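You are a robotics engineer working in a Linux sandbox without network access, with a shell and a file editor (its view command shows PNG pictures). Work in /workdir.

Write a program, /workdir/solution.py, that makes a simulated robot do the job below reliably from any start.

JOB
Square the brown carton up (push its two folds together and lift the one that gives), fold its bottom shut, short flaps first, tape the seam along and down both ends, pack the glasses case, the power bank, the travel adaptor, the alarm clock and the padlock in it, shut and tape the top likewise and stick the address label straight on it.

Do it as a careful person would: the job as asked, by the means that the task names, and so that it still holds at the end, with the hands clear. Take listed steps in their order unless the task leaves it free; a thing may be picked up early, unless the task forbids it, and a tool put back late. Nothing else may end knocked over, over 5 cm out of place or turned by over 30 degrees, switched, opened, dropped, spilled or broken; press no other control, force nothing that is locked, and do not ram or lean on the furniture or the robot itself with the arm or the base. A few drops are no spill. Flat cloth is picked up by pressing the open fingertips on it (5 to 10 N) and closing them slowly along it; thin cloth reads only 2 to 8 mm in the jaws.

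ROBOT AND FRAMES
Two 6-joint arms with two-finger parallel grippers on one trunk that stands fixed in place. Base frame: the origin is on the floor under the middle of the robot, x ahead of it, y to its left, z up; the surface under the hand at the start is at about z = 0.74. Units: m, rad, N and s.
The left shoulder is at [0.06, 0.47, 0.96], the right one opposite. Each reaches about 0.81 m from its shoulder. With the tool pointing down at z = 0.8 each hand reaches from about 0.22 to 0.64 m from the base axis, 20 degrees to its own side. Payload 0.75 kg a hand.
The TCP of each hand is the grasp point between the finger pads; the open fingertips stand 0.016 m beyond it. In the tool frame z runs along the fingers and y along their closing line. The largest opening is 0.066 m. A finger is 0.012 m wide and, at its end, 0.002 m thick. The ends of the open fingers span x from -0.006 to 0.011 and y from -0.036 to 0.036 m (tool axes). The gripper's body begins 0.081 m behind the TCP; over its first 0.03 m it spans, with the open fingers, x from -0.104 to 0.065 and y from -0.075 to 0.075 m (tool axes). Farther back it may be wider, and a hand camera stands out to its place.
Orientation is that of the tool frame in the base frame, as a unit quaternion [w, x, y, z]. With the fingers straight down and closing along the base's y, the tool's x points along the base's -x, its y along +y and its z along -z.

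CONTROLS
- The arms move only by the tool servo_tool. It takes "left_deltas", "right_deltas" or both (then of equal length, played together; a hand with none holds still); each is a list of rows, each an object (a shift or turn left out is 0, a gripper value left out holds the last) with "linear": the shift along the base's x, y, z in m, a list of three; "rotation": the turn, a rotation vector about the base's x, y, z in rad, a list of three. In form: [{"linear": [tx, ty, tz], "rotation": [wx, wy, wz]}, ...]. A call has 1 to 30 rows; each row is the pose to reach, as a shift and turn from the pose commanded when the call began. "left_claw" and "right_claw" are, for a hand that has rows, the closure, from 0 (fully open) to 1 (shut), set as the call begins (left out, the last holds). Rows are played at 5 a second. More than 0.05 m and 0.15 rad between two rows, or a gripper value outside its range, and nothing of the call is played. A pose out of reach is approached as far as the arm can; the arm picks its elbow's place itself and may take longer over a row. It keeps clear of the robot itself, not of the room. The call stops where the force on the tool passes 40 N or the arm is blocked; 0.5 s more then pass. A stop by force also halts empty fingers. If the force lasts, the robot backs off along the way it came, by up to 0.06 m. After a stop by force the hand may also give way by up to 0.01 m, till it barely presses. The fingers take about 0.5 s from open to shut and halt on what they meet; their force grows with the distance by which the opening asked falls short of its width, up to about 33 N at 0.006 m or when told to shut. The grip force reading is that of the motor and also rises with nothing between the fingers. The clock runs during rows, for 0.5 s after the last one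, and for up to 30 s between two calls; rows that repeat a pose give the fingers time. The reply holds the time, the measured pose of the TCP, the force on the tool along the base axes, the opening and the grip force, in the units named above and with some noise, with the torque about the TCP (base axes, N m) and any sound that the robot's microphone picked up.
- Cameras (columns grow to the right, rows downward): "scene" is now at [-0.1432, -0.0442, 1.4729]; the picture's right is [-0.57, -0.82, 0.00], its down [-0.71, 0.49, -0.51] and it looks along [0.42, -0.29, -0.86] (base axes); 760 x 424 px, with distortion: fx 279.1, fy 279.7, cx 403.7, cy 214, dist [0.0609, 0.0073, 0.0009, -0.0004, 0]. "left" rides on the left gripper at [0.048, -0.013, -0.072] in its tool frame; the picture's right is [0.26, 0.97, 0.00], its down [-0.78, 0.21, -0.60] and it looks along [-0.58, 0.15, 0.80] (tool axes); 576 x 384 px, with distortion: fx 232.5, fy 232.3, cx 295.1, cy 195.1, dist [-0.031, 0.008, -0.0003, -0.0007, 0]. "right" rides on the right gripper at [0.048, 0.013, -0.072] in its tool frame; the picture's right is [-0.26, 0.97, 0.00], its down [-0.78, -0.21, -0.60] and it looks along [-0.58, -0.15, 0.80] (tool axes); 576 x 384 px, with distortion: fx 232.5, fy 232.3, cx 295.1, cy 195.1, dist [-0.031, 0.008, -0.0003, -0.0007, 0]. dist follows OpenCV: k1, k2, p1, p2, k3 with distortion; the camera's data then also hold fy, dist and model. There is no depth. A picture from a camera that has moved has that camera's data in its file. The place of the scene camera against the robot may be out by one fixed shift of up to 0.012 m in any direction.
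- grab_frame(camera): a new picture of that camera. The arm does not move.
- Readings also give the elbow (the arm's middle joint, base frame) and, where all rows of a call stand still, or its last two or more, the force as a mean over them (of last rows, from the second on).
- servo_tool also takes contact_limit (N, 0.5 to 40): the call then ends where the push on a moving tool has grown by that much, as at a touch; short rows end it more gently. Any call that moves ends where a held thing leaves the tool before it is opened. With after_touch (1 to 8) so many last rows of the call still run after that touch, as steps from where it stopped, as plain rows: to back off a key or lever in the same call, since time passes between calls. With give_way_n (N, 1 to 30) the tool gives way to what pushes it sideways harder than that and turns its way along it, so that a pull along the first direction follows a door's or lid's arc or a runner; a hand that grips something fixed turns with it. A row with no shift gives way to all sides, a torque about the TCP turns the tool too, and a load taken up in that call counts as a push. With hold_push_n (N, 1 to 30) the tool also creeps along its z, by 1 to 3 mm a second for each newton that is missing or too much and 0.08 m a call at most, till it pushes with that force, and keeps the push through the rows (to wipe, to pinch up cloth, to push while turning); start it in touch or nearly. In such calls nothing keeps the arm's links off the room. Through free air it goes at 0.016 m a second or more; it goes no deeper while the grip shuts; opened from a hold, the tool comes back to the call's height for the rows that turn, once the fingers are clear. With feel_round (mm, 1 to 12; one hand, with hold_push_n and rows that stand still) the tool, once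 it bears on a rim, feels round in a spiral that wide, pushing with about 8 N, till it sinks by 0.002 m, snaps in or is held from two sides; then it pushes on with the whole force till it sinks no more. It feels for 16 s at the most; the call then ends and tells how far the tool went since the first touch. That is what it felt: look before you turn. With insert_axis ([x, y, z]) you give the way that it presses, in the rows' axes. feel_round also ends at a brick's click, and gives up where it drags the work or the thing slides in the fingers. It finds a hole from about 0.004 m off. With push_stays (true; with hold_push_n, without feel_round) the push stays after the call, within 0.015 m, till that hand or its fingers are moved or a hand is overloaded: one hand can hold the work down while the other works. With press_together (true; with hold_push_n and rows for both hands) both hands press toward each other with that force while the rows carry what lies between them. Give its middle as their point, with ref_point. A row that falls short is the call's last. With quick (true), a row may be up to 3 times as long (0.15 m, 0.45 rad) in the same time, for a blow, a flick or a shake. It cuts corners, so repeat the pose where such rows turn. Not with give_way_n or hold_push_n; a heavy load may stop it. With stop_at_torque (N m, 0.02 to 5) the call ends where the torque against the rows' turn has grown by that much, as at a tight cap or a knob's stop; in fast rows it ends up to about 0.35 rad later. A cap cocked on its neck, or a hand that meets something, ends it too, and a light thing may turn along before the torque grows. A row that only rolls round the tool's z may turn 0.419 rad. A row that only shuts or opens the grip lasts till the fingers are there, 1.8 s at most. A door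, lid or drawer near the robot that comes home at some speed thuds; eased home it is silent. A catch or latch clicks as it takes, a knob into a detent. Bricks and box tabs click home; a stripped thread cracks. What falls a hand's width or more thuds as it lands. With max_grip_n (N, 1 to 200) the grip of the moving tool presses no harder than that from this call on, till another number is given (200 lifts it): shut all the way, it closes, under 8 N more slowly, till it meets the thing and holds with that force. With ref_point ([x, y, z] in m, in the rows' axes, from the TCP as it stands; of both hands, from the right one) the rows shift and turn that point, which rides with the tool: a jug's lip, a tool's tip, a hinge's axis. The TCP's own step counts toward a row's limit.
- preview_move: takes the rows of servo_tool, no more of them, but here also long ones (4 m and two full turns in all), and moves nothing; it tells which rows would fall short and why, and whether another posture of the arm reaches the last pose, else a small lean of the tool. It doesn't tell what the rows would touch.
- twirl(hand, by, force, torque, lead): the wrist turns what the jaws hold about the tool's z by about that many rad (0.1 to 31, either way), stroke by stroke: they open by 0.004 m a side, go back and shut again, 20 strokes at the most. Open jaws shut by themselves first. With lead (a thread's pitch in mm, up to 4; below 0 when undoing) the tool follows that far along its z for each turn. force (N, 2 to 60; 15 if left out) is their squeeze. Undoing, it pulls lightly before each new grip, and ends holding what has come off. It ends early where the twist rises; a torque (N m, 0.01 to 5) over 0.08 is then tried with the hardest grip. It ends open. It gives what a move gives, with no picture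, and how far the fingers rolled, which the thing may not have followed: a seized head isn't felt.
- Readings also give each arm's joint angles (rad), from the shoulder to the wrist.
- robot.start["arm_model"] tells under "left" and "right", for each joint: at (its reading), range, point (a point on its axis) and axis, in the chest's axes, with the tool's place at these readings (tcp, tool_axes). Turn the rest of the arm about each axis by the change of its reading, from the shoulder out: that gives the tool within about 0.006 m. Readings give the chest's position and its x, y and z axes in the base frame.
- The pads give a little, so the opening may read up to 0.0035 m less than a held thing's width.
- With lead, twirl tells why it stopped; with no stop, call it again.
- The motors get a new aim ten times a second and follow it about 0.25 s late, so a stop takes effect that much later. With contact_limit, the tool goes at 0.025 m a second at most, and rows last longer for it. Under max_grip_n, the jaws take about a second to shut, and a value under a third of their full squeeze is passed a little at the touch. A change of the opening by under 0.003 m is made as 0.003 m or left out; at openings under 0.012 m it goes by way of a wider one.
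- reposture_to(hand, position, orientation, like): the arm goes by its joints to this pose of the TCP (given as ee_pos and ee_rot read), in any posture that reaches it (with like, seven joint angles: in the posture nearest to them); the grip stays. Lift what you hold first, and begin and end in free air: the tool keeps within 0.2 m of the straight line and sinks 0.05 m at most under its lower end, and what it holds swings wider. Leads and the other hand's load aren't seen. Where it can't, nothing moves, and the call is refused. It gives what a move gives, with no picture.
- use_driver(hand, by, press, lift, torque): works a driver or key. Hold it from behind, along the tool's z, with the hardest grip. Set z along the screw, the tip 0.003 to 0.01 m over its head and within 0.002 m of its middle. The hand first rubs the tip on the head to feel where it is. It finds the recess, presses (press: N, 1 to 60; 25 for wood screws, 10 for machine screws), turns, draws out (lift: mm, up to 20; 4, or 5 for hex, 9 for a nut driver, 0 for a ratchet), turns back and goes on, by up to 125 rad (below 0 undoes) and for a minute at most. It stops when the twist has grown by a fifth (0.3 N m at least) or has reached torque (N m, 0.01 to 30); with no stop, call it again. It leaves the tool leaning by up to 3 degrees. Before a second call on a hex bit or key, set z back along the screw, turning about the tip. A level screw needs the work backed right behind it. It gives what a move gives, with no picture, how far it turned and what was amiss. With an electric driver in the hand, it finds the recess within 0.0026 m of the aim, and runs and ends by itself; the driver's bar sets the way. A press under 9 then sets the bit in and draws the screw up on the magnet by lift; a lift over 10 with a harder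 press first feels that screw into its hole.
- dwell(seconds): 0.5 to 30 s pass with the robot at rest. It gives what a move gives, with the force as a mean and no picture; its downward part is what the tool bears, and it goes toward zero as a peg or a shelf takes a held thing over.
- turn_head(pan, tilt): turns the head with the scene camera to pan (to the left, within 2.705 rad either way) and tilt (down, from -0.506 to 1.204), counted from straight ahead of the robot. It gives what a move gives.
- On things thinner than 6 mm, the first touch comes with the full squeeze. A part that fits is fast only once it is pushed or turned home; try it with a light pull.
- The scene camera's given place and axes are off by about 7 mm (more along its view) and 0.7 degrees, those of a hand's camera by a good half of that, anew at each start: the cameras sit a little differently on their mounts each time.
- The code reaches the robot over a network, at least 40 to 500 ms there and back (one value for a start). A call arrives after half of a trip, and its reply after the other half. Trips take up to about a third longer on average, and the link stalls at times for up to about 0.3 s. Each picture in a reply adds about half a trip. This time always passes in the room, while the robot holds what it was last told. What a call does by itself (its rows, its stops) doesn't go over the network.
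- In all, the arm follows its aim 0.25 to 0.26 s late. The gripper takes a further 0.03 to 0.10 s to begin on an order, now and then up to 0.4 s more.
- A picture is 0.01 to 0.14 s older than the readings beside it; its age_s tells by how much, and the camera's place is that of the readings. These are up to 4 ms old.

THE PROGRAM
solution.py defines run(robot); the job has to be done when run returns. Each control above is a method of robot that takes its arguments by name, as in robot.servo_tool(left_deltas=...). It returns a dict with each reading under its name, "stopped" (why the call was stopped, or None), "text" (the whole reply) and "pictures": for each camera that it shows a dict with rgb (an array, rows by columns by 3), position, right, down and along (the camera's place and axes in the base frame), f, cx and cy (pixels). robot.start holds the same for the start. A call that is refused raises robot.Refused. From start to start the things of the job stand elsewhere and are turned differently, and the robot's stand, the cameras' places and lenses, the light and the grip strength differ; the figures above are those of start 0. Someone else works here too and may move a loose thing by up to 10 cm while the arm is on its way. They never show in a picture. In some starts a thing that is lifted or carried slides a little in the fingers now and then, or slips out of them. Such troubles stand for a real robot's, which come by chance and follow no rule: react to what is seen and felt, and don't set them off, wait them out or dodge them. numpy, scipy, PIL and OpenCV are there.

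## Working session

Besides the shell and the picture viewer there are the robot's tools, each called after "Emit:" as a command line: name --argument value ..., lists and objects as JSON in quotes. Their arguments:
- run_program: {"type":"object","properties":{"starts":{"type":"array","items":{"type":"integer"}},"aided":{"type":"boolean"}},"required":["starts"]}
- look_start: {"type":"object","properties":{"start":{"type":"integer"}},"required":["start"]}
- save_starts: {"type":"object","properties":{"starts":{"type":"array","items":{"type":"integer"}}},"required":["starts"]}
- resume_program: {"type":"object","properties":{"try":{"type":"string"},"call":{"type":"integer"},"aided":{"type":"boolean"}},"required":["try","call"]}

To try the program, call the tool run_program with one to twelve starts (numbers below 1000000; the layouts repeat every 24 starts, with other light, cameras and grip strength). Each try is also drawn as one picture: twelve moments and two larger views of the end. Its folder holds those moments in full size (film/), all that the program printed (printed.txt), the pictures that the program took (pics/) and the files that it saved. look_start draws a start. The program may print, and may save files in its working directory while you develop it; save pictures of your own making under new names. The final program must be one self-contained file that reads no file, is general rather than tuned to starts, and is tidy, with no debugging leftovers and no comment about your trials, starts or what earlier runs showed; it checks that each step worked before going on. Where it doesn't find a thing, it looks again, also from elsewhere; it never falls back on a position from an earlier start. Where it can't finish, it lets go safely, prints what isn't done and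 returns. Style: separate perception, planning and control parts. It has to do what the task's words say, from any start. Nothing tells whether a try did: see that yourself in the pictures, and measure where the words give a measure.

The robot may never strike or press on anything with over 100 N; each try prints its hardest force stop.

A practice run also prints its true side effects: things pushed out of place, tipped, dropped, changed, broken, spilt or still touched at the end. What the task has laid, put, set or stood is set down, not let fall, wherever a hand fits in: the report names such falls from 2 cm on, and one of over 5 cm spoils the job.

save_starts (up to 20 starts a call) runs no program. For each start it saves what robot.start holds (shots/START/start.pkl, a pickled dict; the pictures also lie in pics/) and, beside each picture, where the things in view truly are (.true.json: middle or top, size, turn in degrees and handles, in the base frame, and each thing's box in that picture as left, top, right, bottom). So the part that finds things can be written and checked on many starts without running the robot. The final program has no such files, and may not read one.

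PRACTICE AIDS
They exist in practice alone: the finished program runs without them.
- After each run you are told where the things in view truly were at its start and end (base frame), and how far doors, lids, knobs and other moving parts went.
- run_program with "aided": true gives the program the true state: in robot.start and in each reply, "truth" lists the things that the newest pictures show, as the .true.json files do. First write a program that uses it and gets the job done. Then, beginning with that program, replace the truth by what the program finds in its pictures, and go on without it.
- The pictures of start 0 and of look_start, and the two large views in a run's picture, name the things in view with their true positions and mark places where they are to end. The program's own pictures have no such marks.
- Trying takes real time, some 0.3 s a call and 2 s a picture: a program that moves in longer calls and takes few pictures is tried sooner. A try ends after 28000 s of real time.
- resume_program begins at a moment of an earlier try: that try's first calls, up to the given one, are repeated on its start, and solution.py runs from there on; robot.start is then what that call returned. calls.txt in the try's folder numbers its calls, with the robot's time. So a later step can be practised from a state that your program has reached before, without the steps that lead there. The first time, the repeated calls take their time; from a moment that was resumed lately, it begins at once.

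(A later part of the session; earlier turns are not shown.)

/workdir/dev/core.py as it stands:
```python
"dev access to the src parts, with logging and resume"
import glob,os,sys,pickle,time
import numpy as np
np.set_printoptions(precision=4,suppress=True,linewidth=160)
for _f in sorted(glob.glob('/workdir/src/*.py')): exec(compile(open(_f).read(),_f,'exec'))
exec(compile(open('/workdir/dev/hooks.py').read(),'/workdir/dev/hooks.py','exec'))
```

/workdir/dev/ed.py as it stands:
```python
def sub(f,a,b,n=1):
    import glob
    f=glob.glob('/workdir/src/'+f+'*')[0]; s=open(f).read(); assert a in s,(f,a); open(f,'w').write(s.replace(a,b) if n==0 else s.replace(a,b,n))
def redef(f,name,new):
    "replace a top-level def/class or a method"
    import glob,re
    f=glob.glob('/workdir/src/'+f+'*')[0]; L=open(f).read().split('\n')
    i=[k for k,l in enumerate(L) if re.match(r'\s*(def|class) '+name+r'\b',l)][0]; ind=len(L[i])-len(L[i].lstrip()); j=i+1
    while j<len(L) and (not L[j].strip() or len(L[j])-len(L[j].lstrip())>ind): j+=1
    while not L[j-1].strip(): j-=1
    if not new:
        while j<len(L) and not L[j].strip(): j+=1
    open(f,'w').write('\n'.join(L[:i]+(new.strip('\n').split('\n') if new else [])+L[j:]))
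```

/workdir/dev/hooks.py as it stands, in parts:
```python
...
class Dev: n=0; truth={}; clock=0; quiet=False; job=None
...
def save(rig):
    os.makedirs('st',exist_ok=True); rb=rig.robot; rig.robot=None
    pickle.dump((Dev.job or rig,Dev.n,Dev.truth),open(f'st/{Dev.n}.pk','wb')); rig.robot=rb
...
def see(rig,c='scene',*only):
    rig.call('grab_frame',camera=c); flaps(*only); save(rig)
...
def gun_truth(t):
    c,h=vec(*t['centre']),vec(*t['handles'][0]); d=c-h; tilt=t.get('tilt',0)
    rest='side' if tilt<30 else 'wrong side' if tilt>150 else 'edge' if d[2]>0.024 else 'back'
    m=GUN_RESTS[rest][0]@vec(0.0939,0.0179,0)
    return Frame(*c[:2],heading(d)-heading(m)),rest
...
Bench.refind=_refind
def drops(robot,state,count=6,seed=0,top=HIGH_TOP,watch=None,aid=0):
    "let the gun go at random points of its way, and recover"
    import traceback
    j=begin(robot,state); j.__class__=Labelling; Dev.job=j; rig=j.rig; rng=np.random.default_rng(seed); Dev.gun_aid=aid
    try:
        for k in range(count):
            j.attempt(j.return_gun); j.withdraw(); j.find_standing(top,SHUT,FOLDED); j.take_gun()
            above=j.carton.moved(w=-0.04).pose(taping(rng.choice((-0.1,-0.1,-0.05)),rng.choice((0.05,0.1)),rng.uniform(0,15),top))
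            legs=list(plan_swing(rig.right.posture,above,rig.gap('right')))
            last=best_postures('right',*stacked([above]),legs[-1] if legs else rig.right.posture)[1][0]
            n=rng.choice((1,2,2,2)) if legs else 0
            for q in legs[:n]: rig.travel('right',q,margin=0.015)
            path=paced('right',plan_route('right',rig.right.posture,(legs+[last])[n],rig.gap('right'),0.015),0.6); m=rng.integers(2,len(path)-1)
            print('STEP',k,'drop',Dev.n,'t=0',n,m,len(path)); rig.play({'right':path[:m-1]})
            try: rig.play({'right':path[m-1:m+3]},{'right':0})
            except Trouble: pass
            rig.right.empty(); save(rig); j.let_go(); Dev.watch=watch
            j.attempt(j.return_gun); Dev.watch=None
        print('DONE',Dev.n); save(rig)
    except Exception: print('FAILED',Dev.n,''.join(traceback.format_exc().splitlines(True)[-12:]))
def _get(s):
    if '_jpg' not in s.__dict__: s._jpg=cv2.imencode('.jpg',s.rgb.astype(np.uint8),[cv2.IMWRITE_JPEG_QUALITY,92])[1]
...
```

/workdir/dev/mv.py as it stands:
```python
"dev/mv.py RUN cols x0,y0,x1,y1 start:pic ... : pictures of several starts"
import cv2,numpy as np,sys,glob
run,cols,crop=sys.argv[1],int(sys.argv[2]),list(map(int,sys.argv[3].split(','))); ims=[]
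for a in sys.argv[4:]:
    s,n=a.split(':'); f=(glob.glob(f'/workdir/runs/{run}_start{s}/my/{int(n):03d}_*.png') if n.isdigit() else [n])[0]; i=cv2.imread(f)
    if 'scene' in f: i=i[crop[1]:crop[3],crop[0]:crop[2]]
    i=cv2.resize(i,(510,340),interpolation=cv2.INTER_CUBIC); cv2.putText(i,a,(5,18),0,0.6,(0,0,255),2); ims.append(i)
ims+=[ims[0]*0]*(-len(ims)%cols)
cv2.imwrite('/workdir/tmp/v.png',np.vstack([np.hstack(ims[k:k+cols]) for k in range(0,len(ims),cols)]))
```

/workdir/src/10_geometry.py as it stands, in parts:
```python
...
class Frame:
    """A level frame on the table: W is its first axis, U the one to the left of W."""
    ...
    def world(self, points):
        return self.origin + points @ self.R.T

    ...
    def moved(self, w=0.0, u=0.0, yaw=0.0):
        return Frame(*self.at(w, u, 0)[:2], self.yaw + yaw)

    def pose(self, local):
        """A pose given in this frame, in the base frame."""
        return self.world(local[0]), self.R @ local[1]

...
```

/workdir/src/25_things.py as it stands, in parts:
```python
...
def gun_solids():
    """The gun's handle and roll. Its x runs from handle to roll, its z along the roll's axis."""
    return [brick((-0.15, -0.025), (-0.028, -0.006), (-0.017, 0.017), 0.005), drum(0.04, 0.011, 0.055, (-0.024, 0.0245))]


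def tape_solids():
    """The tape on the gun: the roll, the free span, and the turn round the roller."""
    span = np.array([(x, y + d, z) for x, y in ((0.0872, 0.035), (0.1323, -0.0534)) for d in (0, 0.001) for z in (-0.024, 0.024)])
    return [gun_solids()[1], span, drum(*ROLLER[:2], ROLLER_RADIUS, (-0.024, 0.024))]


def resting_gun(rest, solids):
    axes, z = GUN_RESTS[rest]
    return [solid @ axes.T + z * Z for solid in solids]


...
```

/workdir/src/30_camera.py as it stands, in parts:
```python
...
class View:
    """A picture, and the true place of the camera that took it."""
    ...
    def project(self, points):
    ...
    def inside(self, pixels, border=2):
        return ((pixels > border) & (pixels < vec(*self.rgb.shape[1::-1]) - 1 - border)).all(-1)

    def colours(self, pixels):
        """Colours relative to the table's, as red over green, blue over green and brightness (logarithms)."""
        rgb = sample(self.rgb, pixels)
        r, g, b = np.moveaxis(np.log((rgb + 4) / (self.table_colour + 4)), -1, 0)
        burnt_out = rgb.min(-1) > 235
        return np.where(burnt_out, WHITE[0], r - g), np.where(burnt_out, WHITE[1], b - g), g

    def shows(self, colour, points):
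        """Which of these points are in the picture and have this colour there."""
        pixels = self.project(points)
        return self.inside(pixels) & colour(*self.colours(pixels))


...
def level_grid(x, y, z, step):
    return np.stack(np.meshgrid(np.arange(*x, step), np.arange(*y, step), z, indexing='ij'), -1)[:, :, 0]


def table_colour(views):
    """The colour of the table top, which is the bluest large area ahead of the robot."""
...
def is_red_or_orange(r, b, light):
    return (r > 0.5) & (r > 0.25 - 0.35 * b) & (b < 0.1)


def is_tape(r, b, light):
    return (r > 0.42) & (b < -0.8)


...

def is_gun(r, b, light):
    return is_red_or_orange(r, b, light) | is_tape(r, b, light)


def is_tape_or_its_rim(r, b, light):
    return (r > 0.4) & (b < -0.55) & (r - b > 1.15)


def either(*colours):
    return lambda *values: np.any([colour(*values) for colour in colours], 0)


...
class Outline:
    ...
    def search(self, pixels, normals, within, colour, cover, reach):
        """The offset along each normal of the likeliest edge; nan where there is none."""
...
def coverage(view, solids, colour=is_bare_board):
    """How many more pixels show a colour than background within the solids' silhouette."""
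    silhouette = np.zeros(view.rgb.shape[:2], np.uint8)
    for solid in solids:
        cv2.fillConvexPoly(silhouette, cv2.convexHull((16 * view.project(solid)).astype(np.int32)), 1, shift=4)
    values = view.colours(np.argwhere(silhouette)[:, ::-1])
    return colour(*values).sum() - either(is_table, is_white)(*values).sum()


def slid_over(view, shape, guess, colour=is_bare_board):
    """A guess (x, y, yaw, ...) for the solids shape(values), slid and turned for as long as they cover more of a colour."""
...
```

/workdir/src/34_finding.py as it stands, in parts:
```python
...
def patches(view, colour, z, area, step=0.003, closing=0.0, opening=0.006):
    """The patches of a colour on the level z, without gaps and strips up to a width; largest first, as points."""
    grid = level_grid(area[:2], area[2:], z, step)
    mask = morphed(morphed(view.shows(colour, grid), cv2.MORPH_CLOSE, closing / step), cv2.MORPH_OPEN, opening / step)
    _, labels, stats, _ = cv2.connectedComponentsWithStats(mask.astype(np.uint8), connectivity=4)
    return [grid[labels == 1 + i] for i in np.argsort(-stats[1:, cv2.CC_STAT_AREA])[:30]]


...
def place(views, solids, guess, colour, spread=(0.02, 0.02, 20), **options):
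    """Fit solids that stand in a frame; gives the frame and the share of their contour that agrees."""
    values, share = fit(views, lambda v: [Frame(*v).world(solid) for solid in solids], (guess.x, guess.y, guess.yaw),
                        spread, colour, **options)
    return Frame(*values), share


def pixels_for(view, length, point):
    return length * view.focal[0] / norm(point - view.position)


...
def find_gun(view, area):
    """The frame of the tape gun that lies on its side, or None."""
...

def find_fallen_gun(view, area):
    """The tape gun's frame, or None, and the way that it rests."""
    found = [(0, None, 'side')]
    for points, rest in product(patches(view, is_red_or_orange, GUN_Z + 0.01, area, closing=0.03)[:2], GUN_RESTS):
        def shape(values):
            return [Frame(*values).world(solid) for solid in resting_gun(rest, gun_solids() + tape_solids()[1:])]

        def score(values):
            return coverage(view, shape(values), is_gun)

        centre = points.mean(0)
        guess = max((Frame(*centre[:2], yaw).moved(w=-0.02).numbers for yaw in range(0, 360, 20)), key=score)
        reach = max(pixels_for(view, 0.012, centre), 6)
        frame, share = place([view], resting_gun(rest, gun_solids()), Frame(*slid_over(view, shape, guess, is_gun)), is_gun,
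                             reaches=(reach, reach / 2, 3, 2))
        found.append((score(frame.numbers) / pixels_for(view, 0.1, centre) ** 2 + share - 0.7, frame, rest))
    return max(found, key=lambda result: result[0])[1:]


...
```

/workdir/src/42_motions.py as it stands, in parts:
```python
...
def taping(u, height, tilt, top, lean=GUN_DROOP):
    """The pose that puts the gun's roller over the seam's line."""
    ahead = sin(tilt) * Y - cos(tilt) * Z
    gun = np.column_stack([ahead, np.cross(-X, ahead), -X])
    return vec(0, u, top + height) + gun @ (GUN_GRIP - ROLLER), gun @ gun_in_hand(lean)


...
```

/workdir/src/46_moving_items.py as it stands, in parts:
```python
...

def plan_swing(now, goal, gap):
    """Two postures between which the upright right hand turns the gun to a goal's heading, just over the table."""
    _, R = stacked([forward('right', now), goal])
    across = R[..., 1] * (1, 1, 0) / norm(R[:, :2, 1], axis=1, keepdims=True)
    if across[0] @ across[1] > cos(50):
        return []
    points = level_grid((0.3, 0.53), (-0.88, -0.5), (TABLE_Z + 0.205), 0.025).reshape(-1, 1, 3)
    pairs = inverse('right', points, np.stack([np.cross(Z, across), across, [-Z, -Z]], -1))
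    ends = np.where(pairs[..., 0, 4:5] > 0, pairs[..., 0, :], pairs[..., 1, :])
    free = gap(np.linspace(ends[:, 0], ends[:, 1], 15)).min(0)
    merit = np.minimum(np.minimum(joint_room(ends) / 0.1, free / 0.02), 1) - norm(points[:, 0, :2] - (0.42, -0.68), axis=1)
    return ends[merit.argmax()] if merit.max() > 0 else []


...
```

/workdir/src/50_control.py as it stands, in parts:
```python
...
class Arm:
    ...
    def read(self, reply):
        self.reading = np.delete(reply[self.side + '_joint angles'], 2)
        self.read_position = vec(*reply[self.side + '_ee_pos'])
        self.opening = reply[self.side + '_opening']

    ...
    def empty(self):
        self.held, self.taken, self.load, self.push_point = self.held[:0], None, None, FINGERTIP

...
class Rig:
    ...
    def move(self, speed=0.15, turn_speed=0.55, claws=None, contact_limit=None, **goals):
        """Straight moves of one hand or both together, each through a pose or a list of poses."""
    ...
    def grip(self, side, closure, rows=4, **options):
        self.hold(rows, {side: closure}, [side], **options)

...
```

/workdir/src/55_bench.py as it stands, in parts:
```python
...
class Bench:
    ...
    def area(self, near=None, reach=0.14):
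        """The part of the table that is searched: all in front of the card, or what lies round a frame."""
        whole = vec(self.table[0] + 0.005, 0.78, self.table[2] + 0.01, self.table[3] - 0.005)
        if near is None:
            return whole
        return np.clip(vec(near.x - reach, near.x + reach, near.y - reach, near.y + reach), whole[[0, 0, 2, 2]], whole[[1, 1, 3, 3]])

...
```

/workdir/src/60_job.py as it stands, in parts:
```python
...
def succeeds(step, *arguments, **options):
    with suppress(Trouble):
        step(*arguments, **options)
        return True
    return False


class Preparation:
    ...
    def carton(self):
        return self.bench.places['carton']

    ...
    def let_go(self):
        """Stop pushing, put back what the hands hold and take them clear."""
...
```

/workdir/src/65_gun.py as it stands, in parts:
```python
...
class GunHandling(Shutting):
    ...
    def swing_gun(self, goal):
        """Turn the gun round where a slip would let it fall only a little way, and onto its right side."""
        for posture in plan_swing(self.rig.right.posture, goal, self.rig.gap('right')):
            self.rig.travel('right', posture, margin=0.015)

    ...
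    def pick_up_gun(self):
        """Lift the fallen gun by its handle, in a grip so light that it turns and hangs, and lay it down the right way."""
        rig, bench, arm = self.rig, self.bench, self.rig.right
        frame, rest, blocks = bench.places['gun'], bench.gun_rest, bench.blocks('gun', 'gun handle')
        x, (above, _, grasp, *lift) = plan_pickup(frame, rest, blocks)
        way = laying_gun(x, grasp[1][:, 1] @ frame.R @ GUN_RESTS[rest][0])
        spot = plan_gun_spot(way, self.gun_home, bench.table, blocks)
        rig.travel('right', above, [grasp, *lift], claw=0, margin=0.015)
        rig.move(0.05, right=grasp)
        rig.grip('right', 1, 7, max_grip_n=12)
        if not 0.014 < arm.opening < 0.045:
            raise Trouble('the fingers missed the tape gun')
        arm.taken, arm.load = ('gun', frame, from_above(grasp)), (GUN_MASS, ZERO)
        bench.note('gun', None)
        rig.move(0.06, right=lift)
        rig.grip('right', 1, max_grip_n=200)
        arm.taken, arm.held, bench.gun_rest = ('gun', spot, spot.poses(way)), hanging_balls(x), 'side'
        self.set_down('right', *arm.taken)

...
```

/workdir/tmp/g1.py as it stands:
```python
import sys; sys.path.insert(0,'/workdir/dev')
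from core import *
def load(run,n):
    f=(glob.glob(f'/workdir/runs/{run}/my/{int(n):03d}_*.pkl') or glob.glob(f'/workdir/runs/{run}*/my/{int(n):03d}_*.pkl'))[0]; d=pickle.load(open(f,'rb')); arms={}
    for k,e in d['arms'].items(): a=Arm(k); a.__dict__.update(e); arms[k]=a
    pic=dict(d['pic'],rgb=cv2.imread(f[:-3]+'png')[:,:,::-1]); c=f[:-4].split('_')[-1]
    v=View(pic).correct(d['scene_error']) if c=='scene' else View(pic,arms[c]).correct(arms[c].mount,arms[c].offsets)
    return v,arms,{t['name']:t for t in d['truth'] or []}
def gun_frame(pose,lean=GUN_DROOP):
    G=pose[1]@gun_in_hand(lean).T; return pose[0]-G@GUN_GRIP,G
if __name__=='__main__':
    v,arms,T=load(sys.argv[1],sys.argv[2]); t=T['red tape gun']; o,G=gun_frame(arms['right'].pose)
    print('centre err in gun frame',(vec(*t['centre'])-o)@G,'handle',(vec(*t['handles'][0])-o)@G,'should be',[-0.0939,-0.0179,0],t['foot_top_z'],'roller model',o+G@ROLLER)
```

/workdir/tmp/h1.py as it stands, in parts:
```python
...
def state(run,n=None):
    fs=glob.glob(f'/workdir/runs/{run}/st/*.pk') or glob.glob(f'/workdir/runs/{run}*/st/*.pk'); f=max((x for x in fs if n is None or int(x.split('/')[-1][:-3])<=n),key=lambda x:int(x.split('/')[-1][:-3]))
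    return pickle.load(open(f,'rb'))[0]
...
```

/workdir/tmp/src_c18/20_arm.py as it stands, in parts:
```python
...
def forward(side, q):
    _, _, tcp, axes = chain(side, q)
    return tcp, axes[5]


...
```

View /workdir/tmp/v.png

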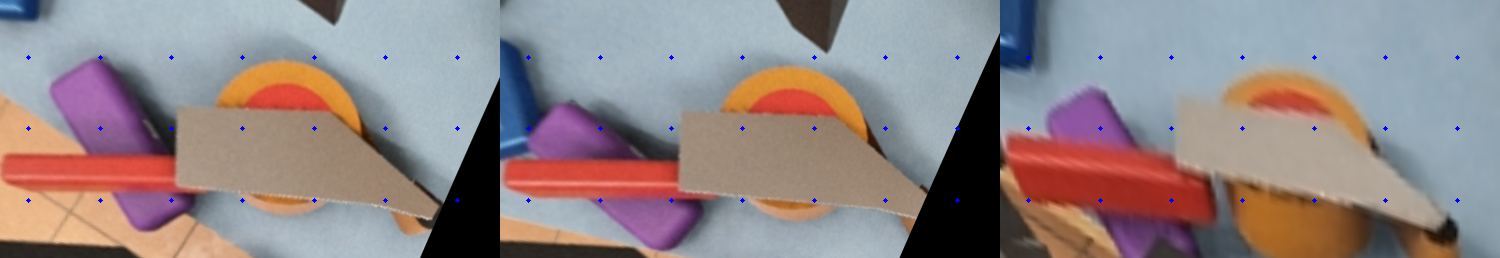

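```bash
cd /workdir; python3 - <<'E'
import sys; sys.path.insert(0,'dev')
from ed import *
sub('30',"def is_gun(","def is_steel(r, b, light):\n    return (np.abs(r - 0.2) < 0.08) & (np.abs(b + 0.18) < 0.1) & (light > -0.7) & (light < 0.15)\n\n\ndef is_gun(")
sub('30',"    return colour(*values).sum() - either(is_table, is_white)(*values).sum()","    return 2 * colour(*values).sum() - either(colour, is_table, is_white)(*values).sum()")
sub('25',"def tape_solids():",'''def gun_plate():
    """The steel plate on the side that the gun normally lies on."""
    outline = (-0.038, -0.027), (-0.038, 0.027), (0.07, 0.025), (0.148, -0.04), (0.14, -0.05)
    return np.array([(x, y, z) for x, y in outline for z in (-0.029, -0.026)])


def tape_solids():''')
redef('34','find_fallen_gun','''def fit_resting_gun(view, rest, point):
    """How well the gun that rests this way, with its handle or its middle near a point, matches a view; and its frame."""
    plated = rest == 'wrong side'
    colour = either(is_gun, is_steel) if plated else is_gun
    body = resting_gun(rest, gun_solids() + [gun_plate()] * plated)
    whole = body + resting_gun(rest, tape_solids()[1:])

    def shape(values):
        return [Frame(*values).world(solid) for solid in whole]

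    def score(values):
        return coverage(view, shape(values), colour) / pixels_for(view, 0.1, point) ** 2

    guesses = [Frame(*point[:2], yaw).moved(w=w).numbers for yaw in range(0, 360, 20) for w in (-0.02, 0.09)]
    guess, reach = Frame(*slid_over(view, shape, max(guesses, key=score), colour)), max(pixels_for(view, 0.012, point), 6)
    frame, share = place([view], body, guess, colour, reaches=(reach, reach / 2, 3, 2))
    handle, hub = (frame.world(resting_gun(rest, [level_grid(x, y, z, 0.005)])[0]) for x, y, z in
                   (((-0.14, -0.05), (-0.022, -0.01), 0), ((0.02, 0.06), (-0.02, 0.02), -0.029)))
    doubt = 1 - view.shows(is_red, handle).mean() + plated * (1 - view.shows(is_steel, hub).mean())
    return score(frame.numbers) + share - 0.6 * doubt - 0.4, frame


def find_fallen_gun(view, area):
    """The tape gun's frame, or None, and the way that it rests."""
    found = [(0, None, 'side')]
    for points, rest in product(patches(view, is_red, GUN_Z + 0.01, area, closing=0.03)[:2], GUN_RESTS):
        found.append((*fit_resting_gun(view, rest, points.mean(0)), rest))
    return max(found, key=lambda result: result[0])[1:]''')
sub('30',"def is_tape(r","def is_red(r, b, light):\n    return (r > 0.6) & (b < 0.1) & (b > -0.55)\n\n\ndef is_tape(r")
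sub('65',"        rig.move(0.05, right=grasp)\n        rig.grip('right', 1, 7, max_grip_n=12)","        succeeds(rig.move, 0.03, contact_limit=14, right=grasp)\n        rig.grip('right', 1, 7, max_grip_n=12)")
E
cat > tmp/f1.py <<'E'
"find_fallen_gun on all saved pictures that the GUN log lines name"
import sys,re; sys.path.insert(0,'/workdir/tmp')
from g1 import *; from h1 import state
from multiprocessing import Pool
L=[('115_start1',360),('115_start1',364),('118_start18',321),('112_start16',374),('111_start14',578)]
for d in sorted(glob.glob('/workdir/runs/1[2-9]*')):
    if not os.path.exists(d+'/log.txt'): continue
    seen=set()
    for n,side,t in re.findall(r'^GUN (\d+) (\w+) .*?\| T (\(.*?\))',open(d+'/log.txt').read(),re.M):
        ns=[int(os.path.basename(f).split('_')[0]) for f in glob.glob(f"{d}/my/*_{'scene' if side=='None' else side}.pkl")]
        key=side,tuple(np.round(np.array(eval(t))*(50,50,0.1)))
        if key not in seen: seen.add(key); L.append((d.split('/')[-1],max(k for k in ns if k<=int(n))))
def one(a):
    cv2.setNumThreads(1); run,n=a
    v,arms,T=load(run,n); j=state(run); v.table_colour=j.bench.tints[v.side or 'scene']; t0=time.time()
    if 'red tape gun' not in T: return None
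    f,rest=find_fallen_gun(v,j.bench.area()); t,trest=gun_truth(T['red tape gun'])
    ok=f and rest==trest and f.gap(t)[0]<0.03 and f.gap(t)[1]<12
    return ok,trest,f"{run}:{n} {v.side} {f} {rest} T {t} {trest}",time.time()-t0
if __name__=='__main__':
    R=[r for r in Pool(2).map(one,L) if r]; import collections
    print(collections.Counter((r[1],bool(r[0])) for r in R),np.mean([r[3] for r in R])); print('\n'.join(r[2] for r in R if not r[0]))
E
python3 tmp/f1.py; python3 - <<'E'
import sys; sys.path.insert(0,'/workdir/tmp')
from g1 import *; from h1 import state
for run,n in (('125_start0',418),('125_start0',415),('127_start56',963),('126_start15',874)):
    v,_,T=load(run,n); v.table_colour=state(run).bench.tints[v.side or 'scene']; t=T['red tape gun']
    print(np.round(v.colours(v.project(vec(*t['handles'][0]))),2),np.round(v.colours(v.project(vec(*t['centre'])+vec(0.01,0.01,0.024))),2))
E
```

```text
Counter({('wrong side', False): 7, ('side', True): 4, ('wrong side', True): 3, ('edge', True): 1, ('side', False): 1, ('back', False): 1, ('back', True): 1}) 1.045618520842658
112_start16:374 right None side T (0.6750, -0.6260, -5.4) side
124_start0:415 None (0.2579, -1.0802, 181.4) wrong side T (0.3490, -0.7450, 96.7) back
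125_start0:415 None (0.0866, -0.8395, 225.0) wrong side T (0.2720, -0.6230, 56.2) wrong side
125_start0:418 right (0.1126, -0.6093, 143.6) wrong side T (0.2720, -0.6230, 56.2) wrong side
125_start0:433 None (0.0891, -0.8280, 213.4) wrong side T (0.2780, -0.6330, 61.8) wrong side
125_start0:436 right (0.0937, -0.6142, 138.4) wrong side T (0.2780, -0.6330, 61.8) wrong side
125_start0:451 None (0.1073, -0.8622, 200.0) wrong side T (0.2850, -0.6400, 66.6) wrong side
125_start0:469 None (0.1154, -0.8599, 194.0) wrong side T (0.2910, -0.6490, 72.9) wrong side
125_start0:487 None (0.1130, -0.8661, 197.8) wrong side T (0.2950, -0.6540, 76.4) wrong side
[ 1.04 -0.   -0.96] [ 0.21 -0.18 -0.21]
[ 1.   -0.22 -0.71] [ 0.19 -0.14 -0.04]Traceback (most recent call last):
  File "<stdin>", line 4, in <module>
KeyError: 'red tape gun'
```

```bash
cd /workdir; python3 - <<'E'
import sys,json; sys.path.insert(0,'/workdir/dev')
from core import *
H=[];F=[];U=[];R=[]
for d in sorted(glob.glob('shots/10??')):
    S=pickle.load(open(d+'/start.pkl','rb')); v=View(S['pictures']['scene']); v.table_colour=table_colour([v])
    f=find_gun(v,vec(0.25,0.78,-1,0))
    if f is None: continue
    c=lambda p:np.median(np.array(v.colours(v.project(p))).reshape(3,-1),1)
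    H.append(c(f.world(level_grid((-.13,-.06),(-.022,-.01),0.78,0.005)))); U.append(c(f.world(level_grid((.025,.055),(0,.025),0.793,0.005))))
    R.append(c(f.world(np.array([(0.04+0.048*cos(a),0.011+0.048*sin(a),0.793) for a in range(0,360,20)]))))
    px=v.project(level_grid((0.3,0.8),(-2.2,-1.0),0,0.02)).reshape(-1,2); r,b,l=v.colours(px); k=v.inside(px)&(r>0.35)&(l>-1)
    if k.sum()>50: F.append(np.percentile([r[k],b[k],l[k]],50,axis=1))
for n,a in zip('HURF',(H,U,R,F)): print(n,len(a),np.percentile(a,(0,10,50,90,100),axis=0).T.round(2).tolist())
E
```

```text
H 60 [[0.07, 1.1, 1.18, 1.23, 1.3], [-0.28, -0.27, -0.24, -0.22, 0.01], [-1.12, -0.89, -0.82, -0.75, -0.69]]
U 60 [[0.37, 1.14, 1.2, 1.26, 1.3], [-0.46, -0.29, -0.27, -0.25, -0.21], [-1.29, -0.97, -0.87, -0.8, -0.69]]
R 60 [[0.39, 0.48, 0.54, 0.56, 0.59], [-0.87, -0.77, -0.72, -0.65, -0.18], [-0.63, -0.27, -0.19, -0.13, -0.12]]
F 56 [[0.38, 0.44, 0.46, 0.49, 0.5], [-0.5, -0.46, -0.44, -0.42, -0.41], [-0.57, -0.49, -0.2, -0.1, -0.0]]
```

```bash
cd /workdir; python3 - <<'E'
import sys; sys.path.insert(0,'dev')
from ed import *
sub('30',"(r > 0.6) & (b < 0.1) & (b > -0.55)","(r > 0.65) & (b < 0.1) & (b > -0.55)")
sub('30',"return is_red_or_orange(r, b, light) | is_tape(r, b, light)","return is_red(r, b, light) | is_tape_or_its_rim(r, b, light)")
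E
python3 tmp/f1.py; python3 tmp/q1.py | grep -o "gun[^ ]*"; dev/drops '(126,731,"start9"),6,1,top=LOW_TOP,aid=1'; grep -n "^731\b\|^ *731" runs/126_start9/calls.txt | head -2
```

```text
Counter({('wrong side', False): 7, ('side', True): 4, ('wrong side', True): 3, ('back', True): 2, ('edge', True): 1, ('side', False): 1}) 1.0175486935509577
112_start16:374 right None side T (0.6750, -0.6260, -5.4) side
125_start0:415 None (0.0894, -0.8360, 224.4) wrong side T (0.2720, -0.6230, 56.2) wrong side
125_start0:418 right (0.1133, -0.6025, 150.3) wrong side T (0.2720, -0.6230, 56.2) wrong side
125_start0:433 None (0.0890, -0.8281, 213.1) wrong side T (0.2780, -0.6330, 61.8) wrong side
125_start0:436 right (0.1002, -0.6153, 140.4) wrong side T (0.2780, -0.6330, 61.8) wrong side
125_start0:451 None (0.1073, -0.8627, 200.0) wrong side T (0.2850, -0.6400, 66.6) wrong side
125_start0:469 None (0.1154, -0.8601, 194.0) wrong side T (0.2910, -0.6490, 72.9) wrong side
125_start0:487 None (0.1130, -0.8662, 197.7) wrong side T (0.2950, -0.6540, 76.4) wrong side
731:731 1650.8 s servo_tool
```

```bash
cd /workdir; python3 - <<'E'
import sys; sys.path.insert(0,'dev')
from ed import *
sub('30',"(light > -0.7) & (light < 0.15)","(light > -0.45) & (light < 0.15)")
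sub('34',"def fit_resting_gun(view, rest, point):","def fit_resting_gun(view, rest, point, area):")
sub('34',"fit_resting_gun(view, rest, points.mean(0))","fit_resting_gun(view, rest, points.mean(0), area)")
sub('34',"        return coverage(view, shape(values), colour) / pixels_for(view, 0.1, point) ** 2\n","        on_table = (np.abs(np.clip(values[:2], area[::2], area[1::2]) - values[:2]) < 0.03).all()\n        return on_table * coverage(view, shape(values), colour) / pixels_for(view, 0.1, point) ** 2\n")
E
python3 tmp/f1.py
```

```text
Counter({('wrong side', True): 8, ('side', True): 4, ('back', True): 2, ('wrong side', False): 2, ('edge', True): 1, ('side', False): 1}) 0.9814663463168674
112_start16:374 right None side T (0.6750, -0.6260, -5.4) side
125_start0:415 None (0.1859, -0.7209, 237.4) back T (0.2720, -0.6230, 56.2) wrong side
125_start0:433 None (0.1938, -0.7460, 240.2) back T (0.2780, -0.6330, 61.8) wrong side
```

Emit:
resume_program --try "126_start9" --call 731 --aided true

```text
start 9: the program ran to its end; ended at 1877 s after 145 calls; force stops 0; side effects: post gun on the floor; picture: runs/131_start9/film.png
truly, at the start (base frame, m): glasses case middle [0.418, 0.102, 0.757], turned 3.0 degrees; brown carton inside top [0.482, -0.251, 0.841], turned -99.0 degrees; power bank middle [0.432, 0.015, 0.751], turned 7.0 degrees; travel adaptor middle [0.361, -0.066, 0.759], turned -38.0 degrees; alarm clock middle [0.463, 0.228, 0.752], turned -124.0 degrees; padlock middle [0.541, 0.021, 0.749], turned 174.0 degrees; address label middle [0.652, 0.112, 0.815], turned -121.0 degrees; brown carton left bottom flap middle [0.435, -0.216, 0.749], turned to 0.0 degrees (shut 90.0, open 0.0); brown carton front bottom flap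 middle [0.427, -0.243, 0.742], turned to 0.0 degrees (shut 90.0, open 0.0); brown carton left wall middle [0.528, -0.231, 0.749], turned to 2.0 degrees (shut 90.0, open 0.0); brown carton back bottom flap middle [0.397, -0.436, 0.752], turned to 0.0 degrees (shut 90.0, open 0.0); brown carton right bottom flap middle [0.397, -0.463, 0.745], turned to -0.0 degrees (shut 90.0, open 0.0); brown carton back wall middle [0.494, -0.45, 0.752], turned to 178.0 degrees (shut 90.0, open 0.0); brown carton left top flap middle [0.62, -0.245, 0.749], turned to 0.0 degrees (shut 90.0, open 0.0); brown carton front top flap middle [0.62, -0.273, 0.742], turned to 0.0 degrees (shut 90.0, open 0.0); label feeder middle [0.668, 0.103, 0.777], turned -121.0 degrees
truly, at the end (base frame, m): brown carton middle [0.498, -0.225, 0.79], turned -67.0 degrees; address label middle [0.652, 0.112, 0.815], turned -121.0 degrees
truly, parts that move: brown carton left bottom flap turns from 90 (shut) to 0 (open) degrees: 0 at the start, 0 to 106.4 on the way, 89.8 at the end; brown carton front bottom flap turns from 90 (shut) to 0 (open) degrees: 0 at the start, -1.5 to 90.3 on the way, 90 at the end; brown carton left wall turns from 90 (shut) to 0 (open) degrees: 2 at the start, 2 to 135 on the way, 90.2 at the end; brown carton back bottom flap turns from 90 (shut) to 0 (open) degrees: 0 at the start, 0 to 90.2 on the way, 90 at the end; brown carton right bottom flap turns from 90 (shut) to 0 (open) degrees: -0 at the start, -0 to 120.2 on the way, 89.8 at the end; brown carton back wall turns from 90 (shut) to 0 (open) degrees: 178 at the start, 45 to 178 on the way, 89.8 at the end; brown carton left top flap turns from 90 (shut) to 0 (open) degrees: 0 at the start, 0 to 106.3 on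 the way, 90 at the end; brown carton front top flap turns from 90 (shut) to 0 (open) degrees: 0 at the start, -1.9 to 90.2 on the way, 90.2 at the end
```

```bash
cd /workdir; dev/gl 128
```

```text
grep: /workdir/runs/128*/log.txt: No such file or directory
```

```bash
cd /workdir; ls runs | tail -3; dev/gl 131; grep -n -B6 -A3 "thud" runs/131_start9/log.txt | cut -c1-130 | head -40
```

```text
127_start62
127_start66
131_start9
GUN 734 None (0.538, -0.680, 339.8) side | T (0.547, -0.676, -20.5) side old
STEP 0 drop 745 t=0 1 9 54
GUN 759 None None side | T (0.427, -0.652, 27.3) back old
GUN 763 right None side | T (0.427, -0.652, 27.3) back old
GUN 767 left None side | T (0.427, -0.652, 27.3) back old
GUN 771 right None side | T (0.427, -0.652, 27.3) back old
return_gun: the gun is not to be seen
WHERE 771 Trouble return_gun:73 relocate:135 seek:128
GUN 783 None None side | T (0.427, -0.652, 27.3) back old
GUN 787 right None side | T (0.427, -0.652, 27.3) back old
GUN 791 left None side | T (0.427, -0.652, 27.3) back old
GUN 795 right None side | T (0.427, -0.652, 27.3) back old
return_gun: the gun is not to be seen
WHERE 795 Trouble return_gun:73 relocate:135 seek:128
GUN 807 None None side | T (0.427, -0.652, 27.3) back old
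GUN 811 right None side | T (0.427, -0.652, 27.3) back old
GUN 815 left None side | T (0.427, -0.652, 27.3) back old
GUN 819 right None side | T (0.427, -0.652, 27.3) back old
return_gun: the gun is not to be seen
WHERE 819 Trouble return_gun:73 relocate:135 seek:128
GUN 831 None None side | T (0.427, -0.652, 27.3) back old
GUN 835 right None side | T (0.427, -0.652, 27.3) back old
GUN 839 left None side | T (0.427, -0.652, 27.3) back old
GUN 843 right None side | T (0.427, -0.652, 27.3) back old
return_gun: the gun is not to be seen
WHERE 843 Trouble return_gun:73 relocate:135 seek:128
GUN 855 None None side | T (0.427, -0.652, 27.3) back old
GUN 859 right None side | T (0.427, -0.652, 27.3) back old
GUN 863 left None side | T (0.427, -0.652, 27.3) back old
GUN 867 right None side | T (0.427, -0.652, 27.3) back old
return_gun: the gun is not to be seen
WHERE 867 Trouble return_gun:73 relocate:135 seek:128
FAILED 876 Traceback (most recent call last):
10-[743 t=1668] r p=[ 0.501 -0.686  0.764] e=[ 1 -1  2] re=[0 0 0] f=[-7  5  4] op=0.0217
11-[744 t=1671] r p=[ 0.5   -0.684  0.821] e=[ 0  0 -1] re=[0 0 0] f=[  8  -6 -13] op=0.0217
12-[745 t=1677] r p=[ 0.4   -0.679  0.943] e=[ 0  1 -2] re=[0 0 0] f=[  2  -1 -11] op=0.0217
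13-STEP 0 drop 745 t=0 1 9 54
14-[746 t=1679] r p=[ 0.4   -0.681  0.946] e=[ 0 -1  1] re=[0 0 0] f=[ 2 -1 -9] op=0.0217
15-[747 t=1681] r p=[ 0.402 -0.681  0.951] e=[ 2 -1  6] re=[ 0 -1  0] f=[ 5 -4 -3] op=0.0658
16:   >> 747 heard: thud
17-[748 t=1682] l p=[0.175 0.616 1.089] e=[ 0  0 -1] re=[0 0 0] f=[0 1 0] op=0.0658
18-[748 t=1682] r p=[ 0.402 -0.681  0.951] e=[ 2 -1  6] re=[-1 -1  0] f=[10 -5  1] op=0.0658
19-[749 t=1683] l p=[0.175 0.616 1.089] e=[ 0  0 -1] re=[0 0 0] f=[0 1 0] op=0.0658
```

```bash
cd /workdir; ls runs/131_start9/film; python3 dev/mv.py 131 3 300,50,750,350 9:runs/131_start9/film/$(ls runs/131_start9/film | sed -n 2p) 9:runs/131_start9/film/$(ls runs/131_start9/film | sed -n 3p) 9:759; sed -n 20,30p runs/131_start9/log.txt | cut -c1-120; grep -n "^GUN_GRIP\|^GUN_LEAN\|GUN_DROOP =" src/*.py
```

```text
00_0s.png
01_63s.png
02_125s.png
03_234s.png
04_389s.png
05_607s.png
06_839s.png
07_1090s.png
08_1345s.png
09_1653s.png
10_1734s.png
11_1877s.png
[750 t=1685] l p=[0.168 0.606 1.166] e=[ 1  1 -1] re=[0 0 0] f=[-1 -2 -8] op=0.0658
[751 t=1686] r p=[ 0.401 -0.681  0.95 ] e=[ 1 -1  5] re=[-1 -1  0] f=[ 8 -4  0] op=0.0658
[752 t=1688] r p=[ 0.399 -0.681  1.024] e=[-1 -1 -1] re=[0 0 0] f=[ 0 -1 -6] op=0.0658
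[753 t=1690] l p=[0.177 0.616 1.091] e=[1 0 1] re=[0 0 0] f=[2 4 5] op=0.0658
[754 t=1690] l p=[0.176 0.616 1.089] e=[0 1 0] re=[0 0 0] f=[2 1 2] op=0.0658
[755 t=1694] r p=[ 0.176 -0.616  1.091] e=[0 0 2] re=[0 0 0] f=[ 2 -4  6] op=0.0658
[756 t=1695] r p=[ 0.176 -0.616  1.09 ] e=[0 0 1] re=[0 0 0] f=[ 3 -2  5] op=0.0658
[757 t=1696] l p=[0.176 0.616 1.089] e=[0 0 0] re=[0 0 0] f=[1 3 4] op=0.0658
[758 t=1697] r p=[ 0.175 -0.616  1.09 ] e=[ 0 -1  0] re=[0 0 0] f=[ 4 -2  6] op=0.0658
GUN 759 None None side | T (0.4270, -0.6520, 27.3) back 0.923 0.99 45 old
[761 t=1700] r p=[ 0.385 -0.428  1.055] e=[ 0 -1  0] re=[0 0 0] f=[-7  1 -1] op=0.0658
src/42_motions.py:30:GUN_GRIP = vec(-0.037, -0.017, -0.007)         # where the TCP lies in the gun's frame
src/42_motions.py:31:GUN_LEAN, GUN_DROOP = 44, 50                   # the hand's lean toward the handle as it takes the gun, and once it hangs
```

View /workdir/tmp/v.png

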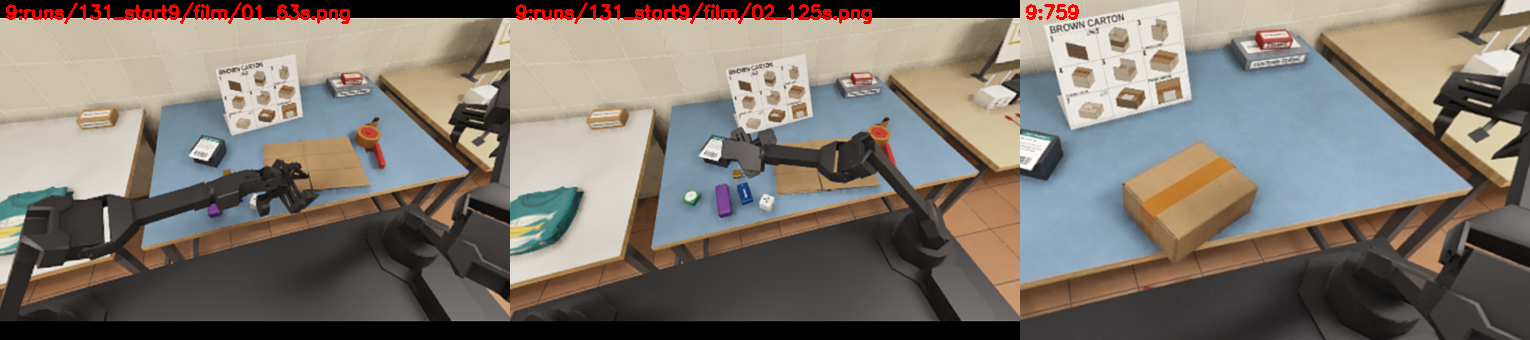

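```bash
cd /workdir; python3 - <<'E'
import sys; sys.path.insert(0,'dev')
from ed import *
sub('46',"level_grid((0.3, 0.53), (-0.88, -0.5), (TABLE_Z + 0.205), 0.025)","level_grid((0.3, 0.61), (-0.88, -0.45), (TABLE_Z + 0.205), 0.025)")
sub('46',"(0.42, -0.68)","(0.6, -0.65)")
sub('46','to a goal\'s heading, just over the table."""','to a goal\'s heading, low and far from the edge."""')
E
cat > tmp/w1.py <<'E'
import sys,re; sys.path.insert(0,'/workdir/tmp')
from g1 import *; from h1 import state
for d in sorted(glob.glob('/workdir/runs/12[67]_*')):
    run=d.split('/')[-1]; L=open(d+'/log.txt').read()
    for st,top in ((7,HIGH_TOP),(12,LOW_TOP)):
        m=re.search(rf'^STEP {st} .*?\[(\d+) t=\d+\] r p=[^\n]*op=0.02\d*\n\[(\d+) t',L,re.M|re.S)
        if not m: continue
        j=state(run,int(m.group(2))); e=plan_swing(j.rig.right.posture,j.carton.moved(w=-0.04).pose(taping(-0.1,0.05,15,top)),j.rig.gap('right'))
        print(run[4:],round(j.bench.table[0],2),len(e) and forward('right',e[0])[0][:2].round(2),end='; ')
E
python3 tmp/w1.py
```

```text
start10 0.3 [ 0.58 -0.63]; start10 0.3 [ 0.58 -0.63]; start11 0.35 [ 0.6  -0.53]; start13 0.25 [ 0.55 -0.7 ]; start13 0.25 [ 0.55 -0.7 ]; start15 0.25 [ 0.58 -0.63]; start15 0.25 [ 0.58 -0.63]; start17 0.31 [ 0.58 -0.63]; start17 0.31 [ 0.58 -0.63]; start9 0.3 [ 0.6  -0.53]; start9 0.3 [ 0.53 -0.73]; start19 0.25 [ 0.58 -0.63]; start19 0.25 [ 0.58 -0.63]; start20 0.3 [ 0.55 -0.65]; start20 0.3 [ 0.58 -0.63]; start49 0.21 [ 0.58 -0.63]; start49 0.21 [ 0.58 -0.63]; start56 0.26 [ 0.58 -0.63]; start56 0.26 [ 0.58 -0.63]; start62 0.3 [ 0.58 -0.63]; start62 0.3 [ 0.58 -0.63]; start66 0.3 [ 0.58 -0.63]; start66 0.3 [ 0.55 -0.65]; 
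```

```bash
cd /workdir; python3 - <<'E'
import sys; sys.path.insert(0,'dev')
from ed import *
sub('46',"- norm(points[:, 0, :2] - (0.6, -0.65), axis=1)","- norm(points[:, 0, :2] - middle, axis=1)")
sub('46',"    free = gap(np.linspace(ends[:, 0], ends[:, 1], 15)).min(0)\n","    free, middle = gap(np.linspace(ends[:, 0], ends[:, 1], 15)).min(0), (table[0] + 0.23, -0.66)\n")
sub('46',"def plan_swing(now, goal, gap):","def plan_swing(now, goal, gap, table):")
sub('65',"self.rig.gap('right')):","self.rig.gap('right'), self.bench.table):")
E
sed -i "s/plan_swing(rig.right.posture,above,rig.gap('right'))/plan_swing(rig.right.posture,above,rig.gap('right'),j.bench.table)/" dev/hooks.py
sed -i "s/j.attempt(j.return_gun); Dev.watch=None/j.attempt(j.return_gun,tries=2); Dev.watch=None/" dev/hooks.py; dev/drops '(126,731,"start9"),6,1,top=LOW_TOP,aid=1'
```

```text
(no output)
```

Emit:
resume_program --try "126_start9" --call 731 --aided true

```text
start 9: the program ran to its end; ended at 1768 s after 73 calls; force stops 0; side effects: post gun on the floor; picture: runs/132_start9/film.png
truly, at the start (base frame, m): glasses case middle [0.418, 0.102, 0.757], turned 3.0 degrees; brown carton inside top [0.482, -0.251, 0.841], turned -99.0 degrees; power bank middle [0.432, 0.015, 0.751], turned 7.0 degrees; travel adaptor middle [0.361, -0.066, 0.759], turned -38.0 degrees; alarm clock middle [0.463, 0.228, 0.752], turned -124.0 degrees; padlock middle [0.541, 0.021, 0.749], turned 174.0 degrees; address label middle [0.652, 0.112, 0.815], turned -121.0 degrees; brown carton left bottom flap middle [0.435, -0.216, 0.749], turned to 0.0 degrees (shut 90.0, open 0.0); brown carton front bottom flap middle [0.427, -0.243, 0.742], turned to 0.0 degrees (shut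 90.0, open 0.0); brown carton left wall middle [0.528, -0.231, 0.749], turned to 2.0 degrees (shut 90.0, open 0.0); brown carton back bottom flap middle [0.397, -0.436, 0.752], turned to 0.0 degrees (shut 90.0, open 0.0); brown carton right bottom flap middle [0.397, -0.463, 0.745], turned to -0.0 degrees (shut 90.0, open 0.0); brown carton back wall middle [0.494, -0.45, 0.752], turned to 178.0 degrees (shut 90.0, open 0.0); brown carton left top flap middle [0.62, -0.245, 0.749], turned to 0.0 degrees (shut 90.0, open 0.0); brown carton front top flap middle [0.62, -0.273, 0.742], turned to 0.0 degrees (shut 90.0, open 0.0); label feeder middle [0.668, 0.103, 0.777], turned -121.0 degrees
truly, at the end (base frame, m): brown carton middle [0.498, -0.225, 0.79], turned -67.0 degrees; address label middle [0.652, 0.112, 0.815], turned -121.0 degrees
truly, parts that move: brown carton left bottom flap turns from 90 (shut) to 0 (open) degrees: 0 at the start, 0 to 0 on the way, 0 at the end; brown carton front bottom flap turns from 90 (shut) to 0 (open) degrees: 0 at the start, 0 to 0 on the way, 0 at the end; brown carton left wall turns from 90 (shut) to 0 (open) degrees: 2 at the start, 2 to 90.2 on the way, 90.2 at the end; brown carton back bottom flap turns from 90 (shut) to 0 (open) degrees: 0 at the start, 0 to 0 on the way, 0 at the end; brown carton right bottom flap turns from 90 (shut) to 0 (open) degrees: -0 at the start, -0 to -0 on the way, -0 at the end; brown carton back wall turns from 90 (shut) to 0 (open) degrees: 178 at the start, 89.8 to 178 on the way, 89.8 at the end; brown carton left top flap turns from 90 (shut) to 0 (open) degrees: 0 at the start, 0 to 90 on the way, 90 at the end; brown carton front top flap turns from 90 (shut) to 0 (open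) degrees: 0 at the start, 0 to 90.2 on the way, 90.2 at the end
```

```bash
cd /workdir; dev/gl 132
```

```text
GUN 734 None (0.537, -0.681, 339.5) side | T (0.547, -0.676, -20.5) side old
STEP 0 drop 745 t=0 1 9 55
GUN 759 None None side | T (0.503, -0.702, 26.6) back old
GUN 763 right None side | T (0.503, -0.702, 26.6) back old
GUN 767 left None side | T (0.503, -0.702, 26.6) back old
GUN 771 right None side | T (0.503, -0.702, 26.6) back old
return_gun: the gun is not to be seen
WHERE 771 Trouble return_gun:73 relocate:135 seek:128
GUN 783 None None side | T (0.503, -0.702, 26.6) back old
GUN 787 right None side | T (0.503, -0.702, 26.6) back old
GUN 791 left None side | T (0.503, -0.702, 26.6) back old
GUN 795 right None side | T (0.503, -0.702, 26.6) back old
return_gun: the gun is not to be seen
WHERE 795 Trouble return_gun:73 relocate:135 seek:128
FAILED 804 Traceback (most recent call last):
```

```bash
cd /workdir; python3 - <<'E'
s=open('dev/hooks.py').read()
s=s.replace("            rig.right.empty(); save(rig); j.let_go(); Dev.watch=watch\n","            rig.right.empty(); save(rig)\n            for _ in range(peek): see(rig,'scene','gun')\n            if peek>1: return\n            j.let_go(); Dev.watch=watch\n").replace("watch=None,aid=0):","watch=None,aid=0,peek=0):")
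open('dev/hooks.py','w').write(s)
E
dev/drops '(126,731,"start9"),6,1,top=LOW_TOP,aid=1,peek=3'
```

```text
(no output)
```

Emit:
resume_program --try "126_start9" --call 731 --aided true

```text
start 9: the program ran to its end; ended at 1682 s after 19 calls; force stops 0; side effects: none; picture: runs/133_start9/film.png
truly, at the start (base frame, m): glasses case middle [0.418, 0.102, 0.757], turned 3.0 degrees; brown carton inside top [0.482, -0.251, 0.841], turned -99.0 degrees; power bank middle [0.432, 0.015, 0.751], turned 7.0 degrees; travel adaptor middle [0.361, -0.066, 0.759], turned -38.0 degrees; alarm clock middle [0.463, 0.228, 0.752], turned -124.0 degrees; padlock middle [0.541, 0.021, 0.749], turned 174.0 degrees; address label middle [0.652, 0.112, 0.815], turned -121.0 degrees; brown carton left bottom flap middle [0.435, -0.216, 0.749], turned to 0.0 degrees (shut 90.0, open 0.0); brown carton front bottom flap middle [0.427, -0.243, 0.742], turned to 0.0 degrees (shut 90.0, open 0.0); brown carton left wall middle [0.528, -0.231, 0.749], turned to 2.0 degrees (shut 90.0, open 0.0); brown carton back bottom flap middle [0.397, -0.436, 0.752], turned to 0.0 degrees (shut 90.0, open 0.0); brown carton right bottom flap middle [0.397, -0.463, 0.745], turned to -0.0 degrees (shut 90.0, open 0.0); brown carton back wall middle [0.494, -0.45, 0.752], turned to 178.0 degrees (shut 90.0, open 0.0); brown carton left top flap middle [0.62, -0.245, 0.749], turned to 0.0 degrees (shut 90.0, open 0.0); brown carton front top flap middle [0.62, -0.273, 0.742], turned to 0.0 degrees (shut 90.0, open 0.0); label feeder middle [0.668, 0.103, 0.777], turned -121.0 degrees
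truly, at the end (base frame, m): address label middle [0.652, 0.112, 0.815], turned -121.0 degrees; red tape gun middle [0.442, -0.58, 0.767], turned 30.0 degrees; brown carton right wall middle [0.455, -0.38, 0.79], turned to 90.2 degrees (shut 90.0, open 0.0); brown carton right top flap middle [0.436, -0.334, 0.834], turned to 90.0 degrees (shut 90.0, open 0.0)
truly, parts that move: brown carton left bottom flap turns from 90 (shut) to 0 (open) degrees: 0 at the start, 0 to 0 on the way, 0 at the end; brown carton front bottom flap turns from 90 (shut) to 0 (open) degrees: 0 at the start, 0 to 0 on the way, 0 at the end; brown carton left wall turns from 90 (shut) to 0 (open) degrees: 2 at the start, 2 to 2 on the way, 2 at the end; brown carton back bottom flap turns from 90 (shut) to 0 (open) degrees: 0 at the start, 0 to 0 on the way, 0 at the end; brown carton right bottom flap turns from 90 (shut) to 0 (open) degrees: -0 at the start, -0 to -0 on the way, -0 at the end; brown carton back wall turns from 90 (shut) to 0 (open) degrees: 178 at the start, 89.8 to 178 on the way, 89.8 at the end; brown carton left top flap turns from 90 (shut) to 0 (open) degrees: 0 at the start, 0 to 0 on the way, 0 at the end; brown carton front top flap turns from 90 (shut) to 0 (open) degrees: 0 at the start, 0 to 90.2 on the way, 90.2 at the end
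```

```bash
cd /workdir; tail -7 runs/133_start9/log.txt | cut -c1-100; grep -o "gun \[.*" runs/133_start9/log.txt; python3 dev/mv.py 133 3 330,50,750,330 9:748 9:749 9:750
```

```text
[745 t=1677] r p=[ 0.5   -0.729  0.948] e=[0 1 3] re=[0 0 0] f=[-14   9  -7] op=0.0217
STEP 0 drop 745 t=0 1 9 54
[746 t=1679] r p=[ 0.501 -0.731  0.948] e=[ 1 -1  3] re=[0 0 0] f=[-4  3 -5] op=0.0217
[747 t=1681] r p=[ 0.501 -0.731  0.948] e=[ 1 -1  3] re=[0 0 0] f=[ 2 -1  1] op=0.0658
    T rightT=90 | gun [0.443, -0.58, 0.767] yaw 30.0 tilt 176
    T rightT=90 | gun [0.442, -0.58, 0.767] yaw 30.0 tilt 176
    T rightT=90 | gun [0.442, -0.58, 0.767] yaw 30.0 tilt 176
gun [0.443, -0.58, 0.767] yaw 30.0 tilt 176
gun [0.442, -0.58, 0.767] yaw 30.0 tilt 176
gun [0.442, -0.58, 0.767] yaw 30.0 tilt 176
```

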